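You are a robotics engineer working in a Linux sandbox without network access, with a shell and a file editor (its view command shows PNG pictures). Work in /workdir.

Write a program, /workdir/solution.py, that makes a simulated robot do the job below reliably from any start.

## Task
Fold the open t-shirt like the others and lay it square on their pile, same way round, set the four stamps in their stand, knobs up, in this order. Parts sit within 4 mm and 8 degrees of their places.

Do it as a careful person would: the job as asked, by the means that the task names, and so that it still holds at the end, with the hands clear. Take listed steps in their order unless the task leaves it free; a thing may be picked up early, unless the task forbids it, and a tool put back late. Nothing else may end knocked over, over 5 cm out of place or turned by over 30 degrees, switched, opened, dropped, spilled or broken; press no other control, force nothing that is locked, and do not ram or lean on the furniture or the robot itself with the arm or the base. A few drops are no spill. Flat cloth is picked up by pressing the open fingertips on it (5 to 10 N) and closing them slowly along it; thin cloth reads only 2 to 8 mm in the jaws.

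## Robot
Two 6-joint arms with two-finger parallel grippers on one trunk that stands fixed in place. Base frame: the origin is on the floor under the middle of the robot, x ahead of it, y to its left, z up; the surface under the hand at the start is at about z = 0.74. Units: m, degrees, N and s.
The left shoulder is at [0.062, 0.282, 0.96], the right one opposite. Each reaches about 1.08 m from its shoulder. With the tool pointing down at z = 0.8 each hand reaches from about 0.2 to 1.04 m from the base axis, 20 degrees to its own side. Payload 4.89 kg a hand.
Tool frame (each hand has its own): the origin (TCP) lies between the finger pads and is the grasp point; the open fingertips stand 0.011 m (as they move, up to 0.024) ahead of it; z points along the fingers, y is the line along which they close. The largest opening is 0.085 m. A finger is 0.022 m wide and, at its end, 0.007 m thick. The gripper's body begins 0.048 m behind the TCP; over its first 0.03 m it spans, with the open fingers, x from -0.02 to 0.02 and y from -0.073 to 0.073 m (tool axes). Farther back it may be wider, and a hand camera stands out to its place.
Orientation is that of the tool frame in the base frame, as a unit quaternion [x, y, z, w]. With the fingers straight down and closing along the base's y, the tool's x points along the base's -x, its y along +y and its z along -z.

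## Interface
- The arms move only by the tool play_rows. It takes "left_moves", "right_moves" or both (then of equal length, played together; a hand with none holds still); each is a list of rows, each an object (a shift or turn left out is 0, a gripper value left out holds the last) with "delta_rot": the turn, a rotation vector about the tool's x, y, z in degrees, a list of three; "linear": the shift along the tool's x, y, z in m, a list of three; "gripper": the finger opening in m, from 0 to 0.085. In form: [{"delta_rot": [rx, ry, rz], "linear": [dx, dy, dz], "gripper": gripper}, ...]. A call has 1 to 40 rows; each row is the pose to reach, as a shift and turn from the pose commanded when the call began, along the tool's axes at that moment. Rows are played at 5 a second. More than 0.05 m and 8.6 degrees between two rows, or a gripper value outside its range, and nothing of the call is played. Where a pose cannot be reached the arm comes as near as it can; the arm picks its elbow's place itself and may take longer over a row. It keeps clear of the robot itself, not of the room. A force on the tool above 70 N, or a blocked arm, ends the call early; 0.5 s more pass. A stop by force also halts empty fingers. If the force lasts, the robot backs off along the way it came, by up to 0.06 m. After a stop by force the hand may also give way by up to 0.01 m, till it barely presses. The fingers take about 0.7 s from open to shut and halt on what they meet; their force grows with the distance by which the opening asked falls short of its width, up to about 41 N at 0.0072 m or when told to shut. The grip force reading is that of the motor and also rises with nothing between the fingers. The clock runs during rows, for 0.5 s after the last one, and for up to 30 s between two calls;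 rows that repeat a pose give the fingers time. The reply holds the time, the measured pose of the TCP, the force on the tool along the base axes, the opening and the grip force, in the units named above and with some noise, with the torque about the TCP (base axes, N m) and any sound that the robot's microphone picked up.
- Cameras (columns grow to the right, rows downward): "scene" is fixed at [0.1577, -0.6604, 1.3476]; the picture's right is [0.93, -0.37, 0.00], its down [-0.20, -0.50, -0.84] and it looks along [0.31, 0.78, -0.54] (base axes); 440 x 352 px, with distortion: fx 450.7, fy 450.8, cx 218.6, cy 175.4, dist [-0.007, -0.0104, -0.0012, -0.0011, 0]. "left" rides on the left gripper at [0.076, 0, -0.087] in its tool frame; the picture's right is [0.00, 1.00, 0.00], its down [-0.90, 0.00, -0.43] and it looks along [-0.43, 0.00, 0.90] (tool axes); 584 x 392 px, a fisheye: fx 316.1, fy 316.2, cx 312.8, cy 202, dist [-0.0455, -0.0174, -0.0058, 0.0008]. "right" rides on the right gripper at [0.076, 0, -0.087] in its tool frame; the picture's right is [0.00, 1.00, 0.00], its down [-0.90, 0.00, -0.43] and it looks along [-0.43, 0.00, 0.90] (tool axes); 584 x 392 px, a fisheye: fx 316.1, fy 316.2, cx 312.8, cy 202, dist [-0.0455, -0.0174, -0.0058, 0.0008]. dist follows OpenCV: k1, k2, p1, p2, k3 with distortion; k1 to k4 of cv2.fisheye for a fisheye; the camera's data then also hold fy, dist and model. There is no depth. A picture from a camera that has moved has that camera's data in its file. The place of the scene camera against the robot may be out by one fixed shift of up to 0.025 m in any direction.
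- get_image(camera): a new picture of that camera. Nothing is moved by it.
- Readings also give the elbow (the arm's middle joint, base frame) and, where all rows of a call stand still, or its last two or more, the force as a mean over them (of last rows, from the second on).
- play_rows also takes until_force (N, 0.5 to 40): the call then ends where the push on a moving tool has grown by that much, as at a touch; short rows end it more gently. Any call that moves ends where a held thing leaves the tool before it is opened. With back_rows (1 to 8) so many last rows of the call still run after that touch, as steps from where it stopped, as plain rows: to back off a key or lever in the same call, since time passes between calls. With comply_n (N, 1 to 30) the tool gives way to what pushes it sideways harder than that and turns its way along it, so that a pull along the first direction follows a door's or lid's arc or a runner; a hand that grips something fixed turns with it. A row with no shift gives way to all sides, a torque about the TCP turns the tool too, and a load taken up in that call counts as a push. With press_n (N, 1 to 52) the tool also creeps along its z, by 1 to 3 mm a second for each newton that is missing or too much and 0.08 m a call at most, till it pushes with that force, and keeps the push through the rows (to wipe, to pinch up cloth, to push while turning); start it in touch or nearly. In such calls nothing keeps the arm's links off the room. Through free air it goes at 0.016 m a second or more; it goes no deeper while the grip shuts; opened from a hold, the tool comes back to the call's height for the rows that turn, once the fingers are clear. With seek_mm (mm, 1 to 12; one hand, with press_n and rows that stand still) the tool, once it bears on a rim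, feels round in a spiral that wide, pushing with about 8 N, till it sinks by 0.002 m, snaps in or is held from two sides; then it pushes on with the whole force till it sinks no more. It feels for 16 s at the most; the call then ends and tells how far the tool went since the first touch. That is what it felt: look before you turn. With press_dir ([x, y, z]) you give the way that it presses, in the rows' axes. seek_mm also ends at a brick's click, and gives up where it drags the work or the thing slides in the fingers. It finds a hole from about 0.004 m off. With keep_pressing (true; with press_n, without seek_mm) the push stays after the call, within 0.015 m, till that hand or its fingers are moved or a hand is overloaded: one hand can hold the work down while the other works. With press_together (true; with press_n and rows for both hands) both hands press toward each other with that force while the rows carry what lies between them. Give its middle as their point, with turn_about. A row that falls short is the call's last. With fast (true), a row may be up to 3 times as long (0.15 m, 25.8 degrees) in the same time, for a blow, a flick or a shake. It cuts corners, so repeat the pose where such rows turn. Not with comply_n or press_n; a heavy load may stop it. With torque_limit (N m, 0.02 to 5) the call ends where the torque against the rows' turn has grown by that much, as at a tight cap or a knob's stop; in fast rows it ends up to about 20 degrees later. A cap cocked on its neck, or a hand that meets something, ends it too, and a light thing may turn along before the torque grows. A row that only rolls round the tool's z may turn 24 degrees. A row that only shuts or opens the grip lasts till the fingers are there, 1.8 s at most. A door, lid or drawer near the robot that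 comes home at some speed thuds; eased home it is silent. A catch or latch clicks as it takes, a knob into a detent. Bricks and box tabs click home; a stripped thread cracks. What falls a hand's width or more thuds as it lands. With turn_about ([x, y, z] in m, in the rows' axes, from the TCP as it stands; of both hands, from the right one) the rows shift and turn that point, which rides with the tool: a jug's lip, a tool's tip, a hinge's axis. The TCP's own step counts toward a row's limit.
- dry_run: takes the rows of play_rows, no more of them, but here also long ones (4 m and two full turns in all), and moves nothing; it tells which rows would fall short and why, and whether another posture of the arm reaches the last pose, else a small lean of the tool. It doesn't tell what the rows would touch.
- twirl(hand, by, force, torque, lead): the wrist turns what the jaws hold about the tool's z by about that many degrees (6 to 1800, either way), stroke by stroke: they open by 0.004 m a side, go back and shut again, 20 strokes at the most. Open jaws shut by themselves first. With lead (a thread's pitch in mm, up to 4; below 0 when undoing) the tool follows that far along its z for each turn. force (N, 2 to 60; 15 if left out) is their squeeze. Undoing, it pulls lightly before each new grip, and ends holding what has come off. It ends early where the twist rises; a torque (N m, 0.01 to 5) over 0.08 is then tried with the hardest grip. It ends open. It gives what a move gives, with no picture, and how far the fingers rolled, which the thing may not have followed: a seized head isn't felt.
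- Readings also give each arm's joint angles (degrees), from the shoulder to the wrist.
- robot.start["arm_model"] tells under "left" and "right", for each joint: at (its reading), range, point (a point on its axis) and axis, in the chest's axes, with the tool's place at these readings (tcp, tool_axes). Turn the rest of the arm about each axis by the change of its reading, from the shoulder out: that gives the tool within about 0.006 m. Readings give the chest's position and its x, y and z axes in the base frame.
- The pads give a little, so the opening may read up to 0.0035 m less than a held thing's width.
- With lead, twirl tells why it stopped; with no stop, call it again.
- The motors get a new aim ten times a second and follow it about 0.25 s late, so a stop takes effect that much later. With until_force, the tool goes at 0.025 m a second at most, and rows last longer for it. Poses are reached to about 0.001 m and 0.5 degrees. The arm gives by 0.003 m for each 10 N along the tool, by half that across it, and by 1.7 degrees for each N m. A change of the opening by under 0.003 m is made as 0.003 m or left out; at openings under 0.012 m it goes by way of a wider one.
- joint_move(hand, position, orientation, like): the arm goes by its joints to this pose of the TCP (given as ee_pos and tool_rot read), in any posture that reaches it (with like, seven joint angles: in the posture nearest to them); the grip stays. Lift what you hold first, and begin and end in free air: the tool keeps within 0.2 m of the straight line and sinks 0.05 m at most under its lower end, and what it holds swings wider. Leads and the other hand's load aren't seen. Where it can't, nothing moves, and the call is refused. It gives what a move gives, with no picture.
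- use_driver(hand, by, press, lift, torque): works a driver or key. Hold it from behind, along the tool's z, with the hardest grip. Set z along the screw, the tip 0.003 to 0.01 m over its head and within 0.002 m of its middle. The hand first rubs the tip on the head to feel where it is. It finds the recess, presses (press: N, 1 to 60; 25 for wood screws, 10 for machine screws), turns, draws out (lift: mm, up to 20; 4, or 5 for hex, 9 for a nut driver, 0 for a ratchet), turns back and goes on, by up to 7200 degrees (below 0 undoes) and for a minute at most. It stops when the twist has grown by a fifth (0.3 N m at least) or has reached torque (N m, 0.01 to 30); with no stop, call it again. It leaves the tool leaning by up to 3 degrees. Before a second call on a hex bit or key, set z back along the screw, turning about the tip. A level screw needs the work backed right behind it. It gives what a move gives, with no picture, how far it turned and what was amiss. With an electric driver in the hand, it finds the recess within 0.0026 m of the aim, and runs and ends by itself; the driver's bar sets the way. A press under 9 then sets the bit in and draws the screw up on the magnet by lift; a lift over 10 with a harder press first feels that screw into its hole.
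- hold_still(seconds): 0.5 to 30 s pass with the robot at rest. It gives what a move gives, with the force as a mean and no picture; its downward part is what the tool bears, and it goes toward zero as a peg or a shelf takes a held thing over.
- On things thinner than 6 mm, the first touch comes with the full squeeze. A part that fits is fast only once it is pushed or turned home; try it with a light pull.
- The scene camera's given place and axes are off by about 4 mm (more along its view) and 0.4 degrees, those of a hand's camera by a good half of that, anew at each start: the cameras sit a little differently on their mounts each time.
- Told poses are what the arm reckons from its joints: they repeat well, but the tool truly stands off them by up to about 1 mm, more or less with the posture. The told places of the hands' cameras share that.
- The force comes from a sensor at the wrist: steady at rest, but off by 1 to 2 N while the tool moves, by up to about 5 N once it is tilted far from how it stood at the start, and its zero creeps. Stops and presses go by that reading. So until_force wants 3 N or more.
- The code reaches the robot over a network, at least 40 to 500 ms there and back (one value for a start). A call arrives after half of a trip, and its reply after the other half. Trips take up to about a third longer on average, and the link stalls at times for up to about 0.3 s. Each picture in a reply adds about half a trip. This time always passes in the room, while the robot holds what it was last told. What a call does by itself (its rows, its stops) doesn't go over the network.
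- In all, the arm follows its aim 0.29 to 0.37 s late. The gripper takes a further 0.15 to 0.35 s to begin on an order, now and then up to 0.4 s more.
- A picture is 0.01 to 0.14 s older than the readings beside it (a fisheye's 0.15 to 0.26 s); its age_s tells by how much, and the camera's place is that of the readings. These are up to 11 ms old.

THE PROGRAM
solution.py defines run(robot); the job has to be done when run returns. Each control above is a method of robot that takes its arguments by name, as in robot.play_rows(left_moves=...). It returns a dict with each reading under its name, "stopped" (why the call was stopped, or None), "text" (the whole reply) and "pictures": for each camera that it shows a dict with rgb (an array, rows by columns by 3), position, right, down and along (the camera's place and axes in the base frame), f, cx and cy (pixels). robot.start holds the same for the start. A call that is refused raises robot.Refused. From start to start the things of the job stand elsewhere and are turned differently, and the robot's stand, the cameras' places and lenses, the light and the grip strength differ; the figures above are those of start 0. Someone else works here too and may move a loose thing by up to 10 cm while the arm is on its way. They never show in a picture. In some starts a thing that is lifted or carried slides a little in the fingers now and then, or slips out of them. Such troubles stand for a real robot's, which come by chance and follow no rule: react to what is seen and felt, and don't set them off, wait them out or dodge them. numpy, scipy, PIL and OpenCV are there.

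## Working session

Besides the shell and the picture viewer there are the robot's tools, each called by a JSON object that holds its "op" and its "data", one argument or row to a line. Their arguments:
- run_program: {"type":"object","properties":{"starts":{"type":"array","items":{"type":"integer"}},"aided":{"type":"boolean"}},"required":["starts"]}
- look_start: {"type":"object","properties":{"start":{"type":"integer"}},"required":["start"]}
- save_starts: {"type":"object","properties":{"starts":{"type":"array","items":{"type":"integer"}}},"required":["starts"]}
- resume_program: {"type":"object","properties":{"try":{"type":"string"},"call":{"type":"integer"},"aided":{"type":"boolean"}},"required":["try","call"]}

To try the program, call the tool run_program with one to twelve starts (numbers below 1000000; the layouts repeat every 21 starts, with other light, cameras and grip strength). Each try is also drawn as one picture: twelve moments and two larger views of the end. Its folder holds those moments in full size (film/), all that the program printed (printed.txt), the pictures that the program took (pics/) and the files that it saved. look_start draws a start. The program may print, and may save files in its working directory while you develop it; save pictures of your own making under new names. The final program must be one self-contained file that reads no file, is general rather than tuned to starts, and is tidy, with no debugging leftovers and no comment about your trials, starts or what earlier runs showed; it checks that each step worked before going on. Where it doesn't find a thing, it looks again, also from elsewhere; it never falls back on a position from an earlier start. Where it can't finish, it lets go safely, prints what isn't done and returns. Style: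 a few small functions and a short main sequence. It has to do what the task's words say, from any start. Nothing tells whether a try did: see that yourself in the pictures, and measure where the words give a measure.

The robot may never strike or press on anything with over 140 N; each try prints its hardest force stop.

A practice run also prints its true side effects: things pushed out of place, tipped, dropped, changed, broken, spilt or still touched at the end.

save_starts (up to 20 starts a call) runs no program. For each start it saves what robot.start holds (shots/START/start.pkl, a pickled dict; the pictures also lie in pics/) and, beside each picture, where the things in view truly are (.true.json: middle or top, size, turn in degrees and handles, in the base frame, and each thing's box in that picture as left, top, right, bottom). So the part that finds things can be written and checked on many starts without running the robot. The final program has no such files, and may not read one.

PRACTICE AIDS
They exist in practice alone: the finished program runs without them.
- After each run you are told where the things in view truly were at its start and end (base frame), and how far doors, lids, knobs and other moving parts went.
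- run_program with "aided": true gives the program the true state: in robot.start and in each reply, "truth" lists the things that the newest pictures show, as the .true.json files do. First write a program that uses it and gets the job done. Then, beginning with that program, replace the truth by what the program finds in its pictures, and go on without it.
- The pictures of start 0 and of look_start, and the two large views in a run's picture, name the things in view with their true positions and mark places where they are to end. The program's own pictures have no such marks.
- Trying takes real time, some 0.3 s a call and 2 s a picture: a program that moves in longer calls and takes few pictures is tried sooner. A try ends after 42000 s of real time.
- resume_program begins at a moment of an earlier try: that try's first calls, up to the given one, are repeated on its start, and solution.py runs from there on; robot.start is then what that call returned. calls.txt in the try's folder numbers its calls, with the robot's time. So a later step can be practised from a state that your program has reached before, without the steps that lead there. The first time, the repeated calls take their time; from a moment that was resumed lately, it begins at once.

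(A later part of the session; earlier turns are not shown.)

View /workdir/out/m.png

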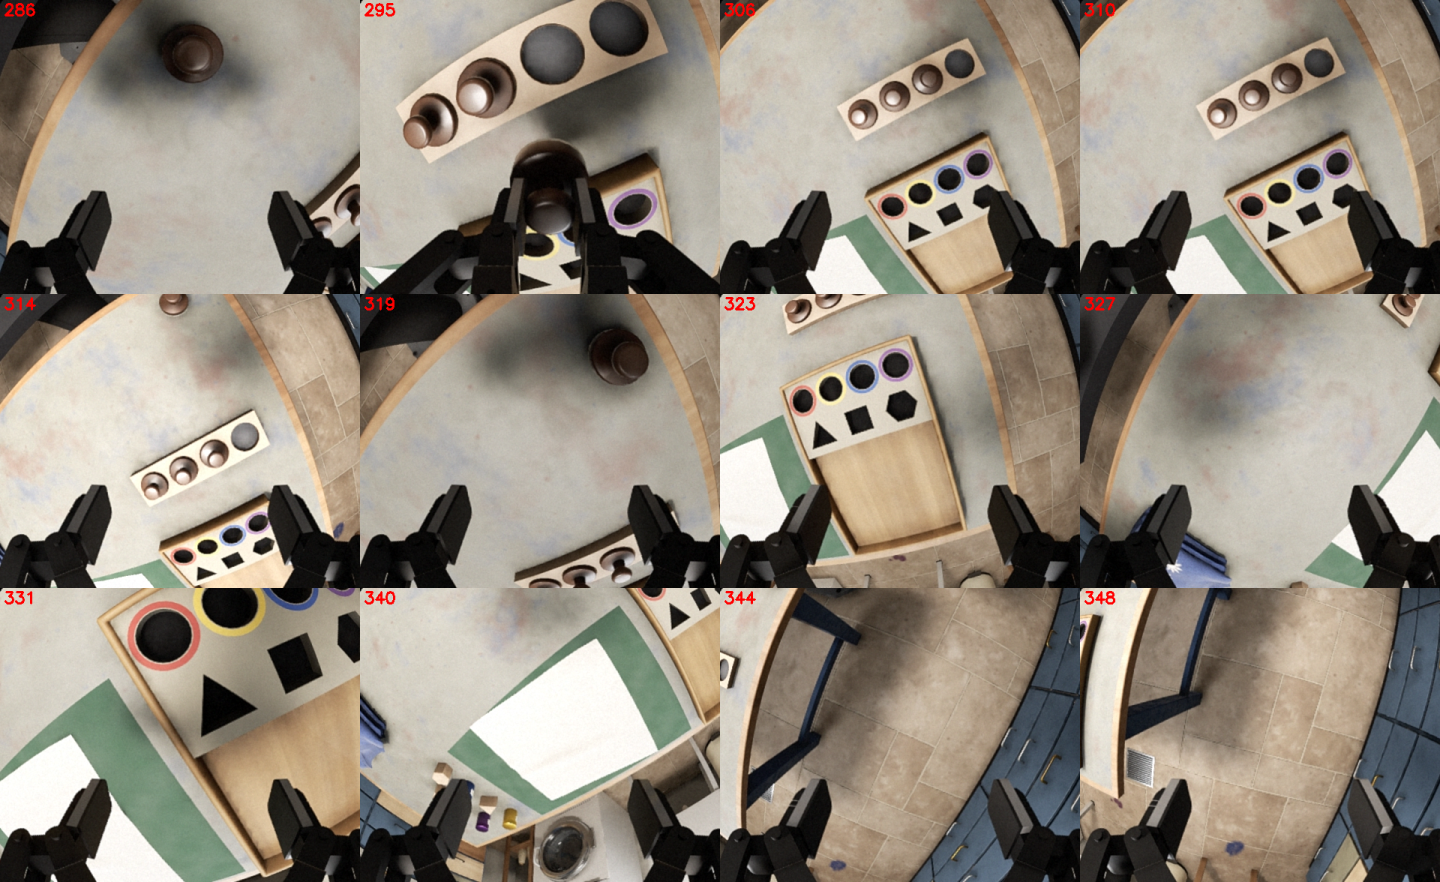

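View /workdir/out/n.png

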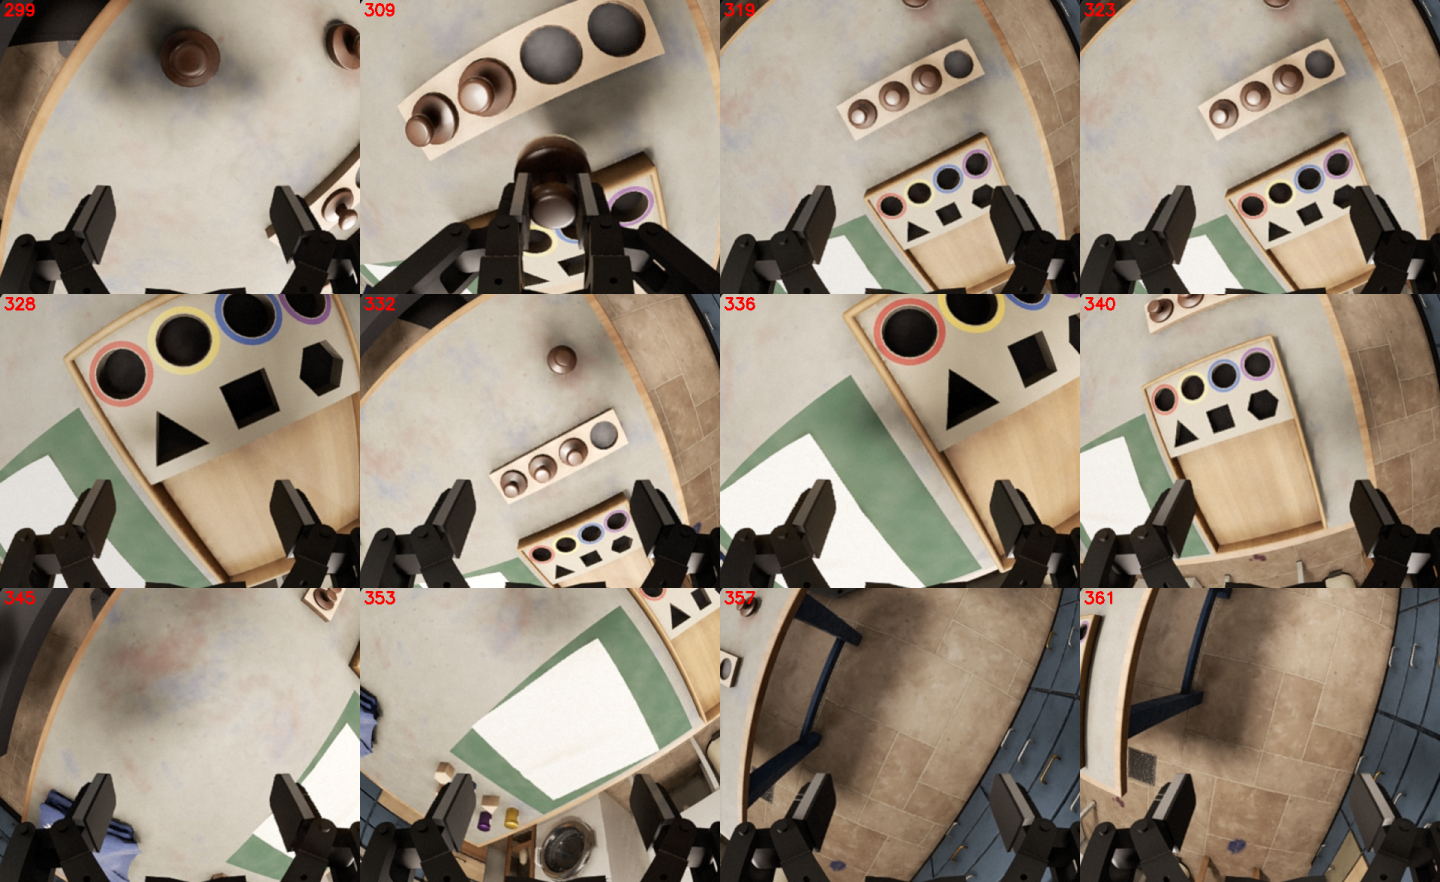

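```bash
cd /workdir; wc dev/final.py; sed -n 1,330p dev/final.py
```

```text
  832  4726 37168 dev/final.py
"""Folds a t-shirt on to its pile, then sets four stamps in their stand. Metres, degrees and newtons."""
from collections import namedtuple

import cv2
import numpy as np
from scipy.ndimage import binary_fill_holes, gaussian_filter1d
from scipy.optimize import least_squares
from scipy.spatial.transform import Rotation, Slerp

TABLE = 0.74
OPEN = 0.085
EASY_REACH = 0.55
TRIES = 5
UP = np.array([0.0, 0.0, 1.0])
UPRIGHT = np.zeros(2)
ALONG, ACROSS = 0, 1
CAMERA = np.array([0.076, 0, -0.087])
SEARCH_SPOTS = [np.array([x, y]) for x in (0.45, 0.75) for y in (-0.6, -0.2, 0.2, 0.6)]

# The outline of half a t-shirt: along it from the hem to the neck, and out from its middle line.
HALF_SHIRT = np.array([(-0.22, 0), (-0.22, 0.166), (0.04, 0.169), (0.025, 0.206), (0.117, 0.259),
                       (0.186, 0.142), (0.228, 0.056), (0.215, 0.001)])
HALF_PILE = np.array([0.107, 0.088])
HALF_STAND = np.array([0.116, 0.032])
STAMP_RADIUS = 0.0233
KNOB_WIDTH = 0.0255
KNOB_TOP = TABLE + 0.046
STAND_TOP = TABLE + 0.018
HOLE_FLOOR = TABLE + 0.006
PITCH = 0.056
HOLES = np.array([(PITCH * (i - 1.5), 0) for i in range(4)])

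Pose = namedtuple('Pose', 'pos rot grip', defaults=[None])
Thing = namedtuple('Thing', 'name shape radius turn look z score')


class Trouble(Exception):
    """A step cannot be finished."""


# ---------------------------------------------------------------- geometry

def unit(degrees):
    return np.array([np.cos(np.radians(degrees)), np.sin(np.radians(degrees))])


def azimuth(vector):
    return np.degrees(np.arctan2(vector[1], vector[0]))


def wrap(degrees):
    return (degrees + 180) % 360 - 180


def spin(degrees):
    return Rotation.from_euler('z', degrees, degrees=True)


def orient(yaw, lean=UPRIGHT):
    """Fingers down, turned by yaw, their tips swung by the level vector lean."""
    swing = Rotation.from_rotvec([lean[1], -lean[0], 0], degrees=True)
    return swing * Rotation.from_euler('yz', [180, yaw], degrees=True)


def yaw_of(pose):
    x, y, _, _ = pose.rot.as_quat()
    return wrap(2 * azimuth([y, -x]))


def tips_at(xy, height, rot):
    """The pose that has the lowest edge of the nearly shut fingertips this high over the table."""
    x, y, z = rot.as_matrix().T
    edge = 0.011 * abs(x[2]) + 0.008 * abs(y[2])
    return Pose(np.r_[xy, TABLE + height + edge] - 0.023 * z, rot)


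def apart(a, b):
    return np.linalg.norm(a.pos - b.pos), np.degrees((a.rot.inv() * b.rot).magnitude())


def between(a, b, share):
    turn = Slerp([0, 1], Rotation.concatenate([a.rot, b.rot]))
    return Pose(a.pos + (b.pos - a.pos) * share, turn(share), b.grip)


def shifted(pose, shift, grip=None):
    return Pose(pose.pos + shift, pose.rot, pose.grip if grip is None else grip)


class Frame:
    """Level axes on the table: u along the heading, v to its left."""

    def __init__(self, origin, heading):
        self.origin, self.heading = np.asarray(origin, float), heading
        self.axes = np.array([unit(heading), unit(heading + 90)])

    def at(self, uv):
        return self.origin + np.asarray(uv) @ self.axes

    def local(self, xy):
        return (np.asarray(xy) - self.origin) @ self.axes.T


# ---------------------------------------------------------------- moving

class Hand:
    """One arm, moved through poses given in the base frame."""

    def __init__(self, robot, side):
        self.robot, self.side = robot, side
        self.base = np.array(robot.start['arm_model'][side]['point'][0][:2])
        self.read(robot.start)
        self.aim, self.view = self.pose, None

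    def read(self, reply):
        self.pose = Pose(np.array(reply[self.side + '_ee_pos']), Rotation.from_quat(reply[self.side + '_tool_rot']))
        self.gap, self.load = reply[self.side + '_finger_gap'], reply[self.side + '_ft_force'][2]
        self.squeeze = reply[self.side + '_grip_force']

    def rows(self, poses):
        back, turn, rows = self.aim.rot.inv(), np.zeros(3), []
        for pose in poses:
            direct = (back * pose.rot).as_rotvec(degrees=True)
            long_way = direct * (1 - 360 / (np.linalg.norm(direct) + 1e-9))
            turn = min(direct, long_way, key=lambda vector: np.linalg.norm(vector - turn))
            rows.append({'linear': back.apply(pose.pos - self.aim.pos).tolist(), 'delta_rot': turn.tolist(),
                         **({} if pose.grip is None else {'gripper': float(pose.grip)})})
        return {self.side + '_moves': rows}

    def play(self, poses, **options):
        """One call; tells whether it got to its last pose."""
        try:
            reply = self.robot.play_rows(**self.rows(poses), **options)
        except self.robot.Refused:
            reply = {**self.robot.hold_still(seconds=0.5), 'stopped': 'refused'}
        self.read(reply)
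        miss, twist = apart(self.pose, poses[-1])
        arrived = not reply['stopped'] and miss <= 0.008 and twist <= 4
        self.aim = Pose(*poses[-1][:2]) if arrived and 'press_n' not in options else self.pose
        return arrived

    def move(self, ways, step=0.045, **options):
        """Passes through the poses; tells whether it got to the last."""
        poses = []
        for a, b in zip([self.aim] + ways, ways):
            distance, turn = apart(a, b)
            count = int(max(distance / step, turn / 8.4)) + 1
            poses += [between(a, b, (i + 1) / count) for i in range(count)]
        return all(self.play(poses[first:first + 40], **options) for first in range(0, len(poses), 40))

    def go(self, ways, **options):
        if not self.move(ways, **options):
            raise Trouble(f'the {self.side} hand was stopped on its way')

    def eased(self, pose, by):
        """The pose, moved toward where the arm reaches with ease (away from there, if by is below 0)."""
        out = pose.pos[:2] - self.base
        excess = np.linalg.norm(out) - EASY_REACH
        return shifted(pose, np.r_[-unit(azimuth(out)) * np.sign(excess) * min(by, abs(excess)), 0])

    def route(self, pose, clear=0.1):
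        """A way to the pose from above, turning so that the wrist stays off its stop."""
        rises = [max(0, TABLE + clear - p.pos[2]) for p in (self.aim, pose)]
        start, end = (self.eased(shifted(p, rise * UP), rise / 4) for p, rise in zip((self.aim, pose), rises))
        ahead = azimuth((start.pos + end.pos)[:2] / 2 - self.base)
        half_turn = spin((wrap(yaw_of(end) - ahead) - wrap(yaw_of(start) - ahead)) / 2)
        middle = between(start._replace(rot=half_turn * start.rot), end._replace(rot=half_turn.inv() * end.rot), 0.5)
        distance, twist = apart(start, end)
        return [start._replace(grip=None), self.eased(middle, min(0.1, distance / 4 + twist / 1500)), end, pose]

    def reaches(self, pose, spare=0.012):
        """Whether the arm gets to the pose with a little to spare."""
        return 'short' not in self.robot.dry_run(**self.rows(self.route(pose) + [self.eased(pose, -spare)]))['text']

    def travel(self, pose, clear=0.1):
        self.go(self.route(pose, clear))

    def park(self):
        pose = Pose(np.r_[self.base * (1, 1.3) + (0.38, 0), TABLE + 0.3], orient(0))
        if apart(self.aim, pose)[0] > 0.02:
            self.travel(pose)

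    def settle(self):
        """Lets the arm come to rest; later moves are reckoned from where it then stands."""
        self.move([self.aim])
        self.aim = self.pose

    def picture(self):
        self.settle()
        self.view = balanced(self.robot.get_image(camera=self.side)['pictures'][self.side])
        return self.view


def take(hands, xy):
    """The hand that stands nearer to the place; the other one makes room."""
    nearest, *others = sorted(hands, key=lambda hand: np.linalg.norm(hand.base - xy))
    park_all(others)
    return nearest


def park_all(hands):
    for hand in hands:
        hand.park()


def in_reach(hand, xy, height, yaw, lean=UPRIGHT, axis=None, spare=0.012):
    """Fingertips at xy, leaning no more than is needed beyond lean (along axis alone, if given) to get there."""
    out = unit(azimuth(xy - hand.base)) * np.sign(np.linalg.norm(xy - hand.base) - EASY_REACH)
    swing = out if axis is None else axis * np.sign(axis @ out)
    for extra in range(0, 70, 5):
        for share in (1, 0.5) if axis is None and extra > 10 else (1,):
            tilt = lean * share + extra * swing
            pose = tips_at(xy, height, orient(yaw, tilt))
            if np.linalg.norm(tilt) < 62 and hand.reaches(pose, spare):
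                return pose
    raise Trouble(f'{xy.round(2)} is out of reach')


def closing_yaw(hand, xy, heading):
    """Of the two yaws that close the fingers along the heading, the one that twists the wrist less."""
    return min((heading + 90, heading - 90), key=lambda yaw: abs(wrap(yaw - azimuth(xy - hand.base))))


def holds(hand):
    return 0.002 < hand.gap < 0.028


def let_go(hand):
    hand.move([shifted(hand.aim, 0, min(OPEN, hand.gap + 0.03))])
    hand.move([shifted(hand.aim, 0.05 * UP)])


def set_down(hand):
    """Lowers whatever the hand still holds till it bears, and lets go of it."""
    if hand.gap > 0.002 and hand.squeeze > 8:
        hand.settle()
        hand.move([shifted(hand.aim, (TABLE + 0.025 - hand.aim.pos[2]) * UP)], until_force=4)
        let_go(hand)


# ---------------------------------------------------------------- seeing

def balanced(picture):
    """Adds the picture's log colours, taken against those of the grey table top."""
    logs = np.log(cv2.GaussianBlur(picture['rgb'].astype(np.float32), (0, 0), 0.8) + 6)
    red, green, blue = logs.transpose(2, 0, 1)
    grey = (abs(red - green) < 0.15) & (abs(blue - green + 0.07) < 0.2) & (green > 4.6) & (green < 5.5)
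    return {**picture, 'logs': logs - (np.median(logs[grey], axis=0) if grey.any() else 5.2)}


def colours(picture, points, z):
    """Log red, green and blue at these points of a level plane; nan where the camera can't see."""
    rays = np.dstack([points, np.full(points.shape[:2], z)]) - picture['position']
    x, y, depth = (rays @ picture[axis] for axis in ('right', 'down', 'along'))
    off = np.hypot(x, y) + 1e-9
    angle = np.arctan2(off, depth)
    on_hand = len(picture['dist']) == 4
    scale = angle * np.polyval([*picture['dist'][::-1], 1], angle ** 2) / off if on_hand else np.tan(angle) / off
    columns, rows = picture['cx'] + picture['f'] * x * scale, picture['cy'] + picture['fy'] * y * scale
    logs = cv2.remap(picture['logs'], columns.astype(np.float32), rows.astype(np.float32), cv2.INTER_LINEAR,
                     borderValue=(np.nan,) * 3)
    behind_fingers = on_hand & (y > 0.13 * depth) & (abs(x) > 0.29 * depth)
    logs[(angle > 0.95) | behind_fingers] = np.nan
    return logs.transpose(2, 0, 1)


def ramp(value, low, high):
    """Runs from -1 at low to 1 at high; 0 for what is unseen."""
    return np.nan_to_num(np.clip(2 * (value - low) / (high - low) - 1, -1, 1))


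def blue_dye(red, green, blue):
    return ramp(np.minimum(blue - np.maximum(red, green), blue + 1.8), 0.18, 0.3)


def cloth(*logs):
    dye = blue_dye(*logs)
    return np.where(binary_fill_holes(dye > 0.5), 1, dye)


def pale_wood(red, green, blue):
    around = cv2.blur(np.nan_to_num(red).clip(-0.5, 0.5), (len(red) // 12,) * 2)
    return np.where((blue < -1.6) & (red < -1.5), 1, ramp(red - around, -0.04, 0.08))


def brown(red, green, blue):
    return ramp(red - green - 0.05 * green.clip(-1, 0), 0.03, 0.2)


def dark(red, green, blue):
    return -np.nan_to_num(red)


def white_line(red, green, blue):
    return ramp(cv2.morphologyEx(np.nan_to_num(blue), cv2.MORPH_TOPHAT, np.ones((9, 9))), 0.2, 0.7)


def in_shirt(u, v):
    inside = np.zeros(u.shape, bool)
    for (u0, v0), (u1, v1) in zip(HALF_SHIRT, HALF_SHIRT[1:]):
        inside ^= ((v0 <= abs(v)) != (v1 <= abs(v))) & (u < u0 + (u1 - u0) * (abs(v) - v0) / (v1 - v0))
    return inside


def in_pile(u, v):
    return (abs(u) < HALF_PILE[0]) & (abs(v) < HALF_PILE[1])


def in_stand(u, v):
    return (abs(u) < HALF_STAND[0]) & (abs(v) < HALF_STAND[1]) & (np.hypot(u % PITCH - PITCH / 2, v) > STAMP_RADIUS)


def in_disc(u, v):
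    return np.hypot(u, v) < STAMP_RADIUS


def in_band(u, v):
    return (abs(u) < 0.002) & (abs(v) < 0.018)


SHIRT = Thing('the open t-shirt', in_shirt, 0.31, 360, cloth, TABLE + 0.004, 0.65)
PILE = Thing('the pile', in_pile, 0.17, 180, cloth, TABLE + 0.035, 0.65)
STAND = Thing('the stamp stand', in_stand, 0.14, 180, pale_wood, STAND_TOP, 0.55)
STAMP = Thing('a loose stamp', in_disc, 0.04, 1, brown, TABLE + 0.015, 0.65)
BAND = Thing('the band of a stamp', in_band, 0.032, 180, white_line, TABLE + 0.035, 0.72)
HOLE = Thing('a hole', in_disc, 0.04, 1, dark, STAND_TOP, 0.05)


def grid(half, cell):
    steps = np.arange(-round(half / cell), round(half / cell) + 1) * cell
```

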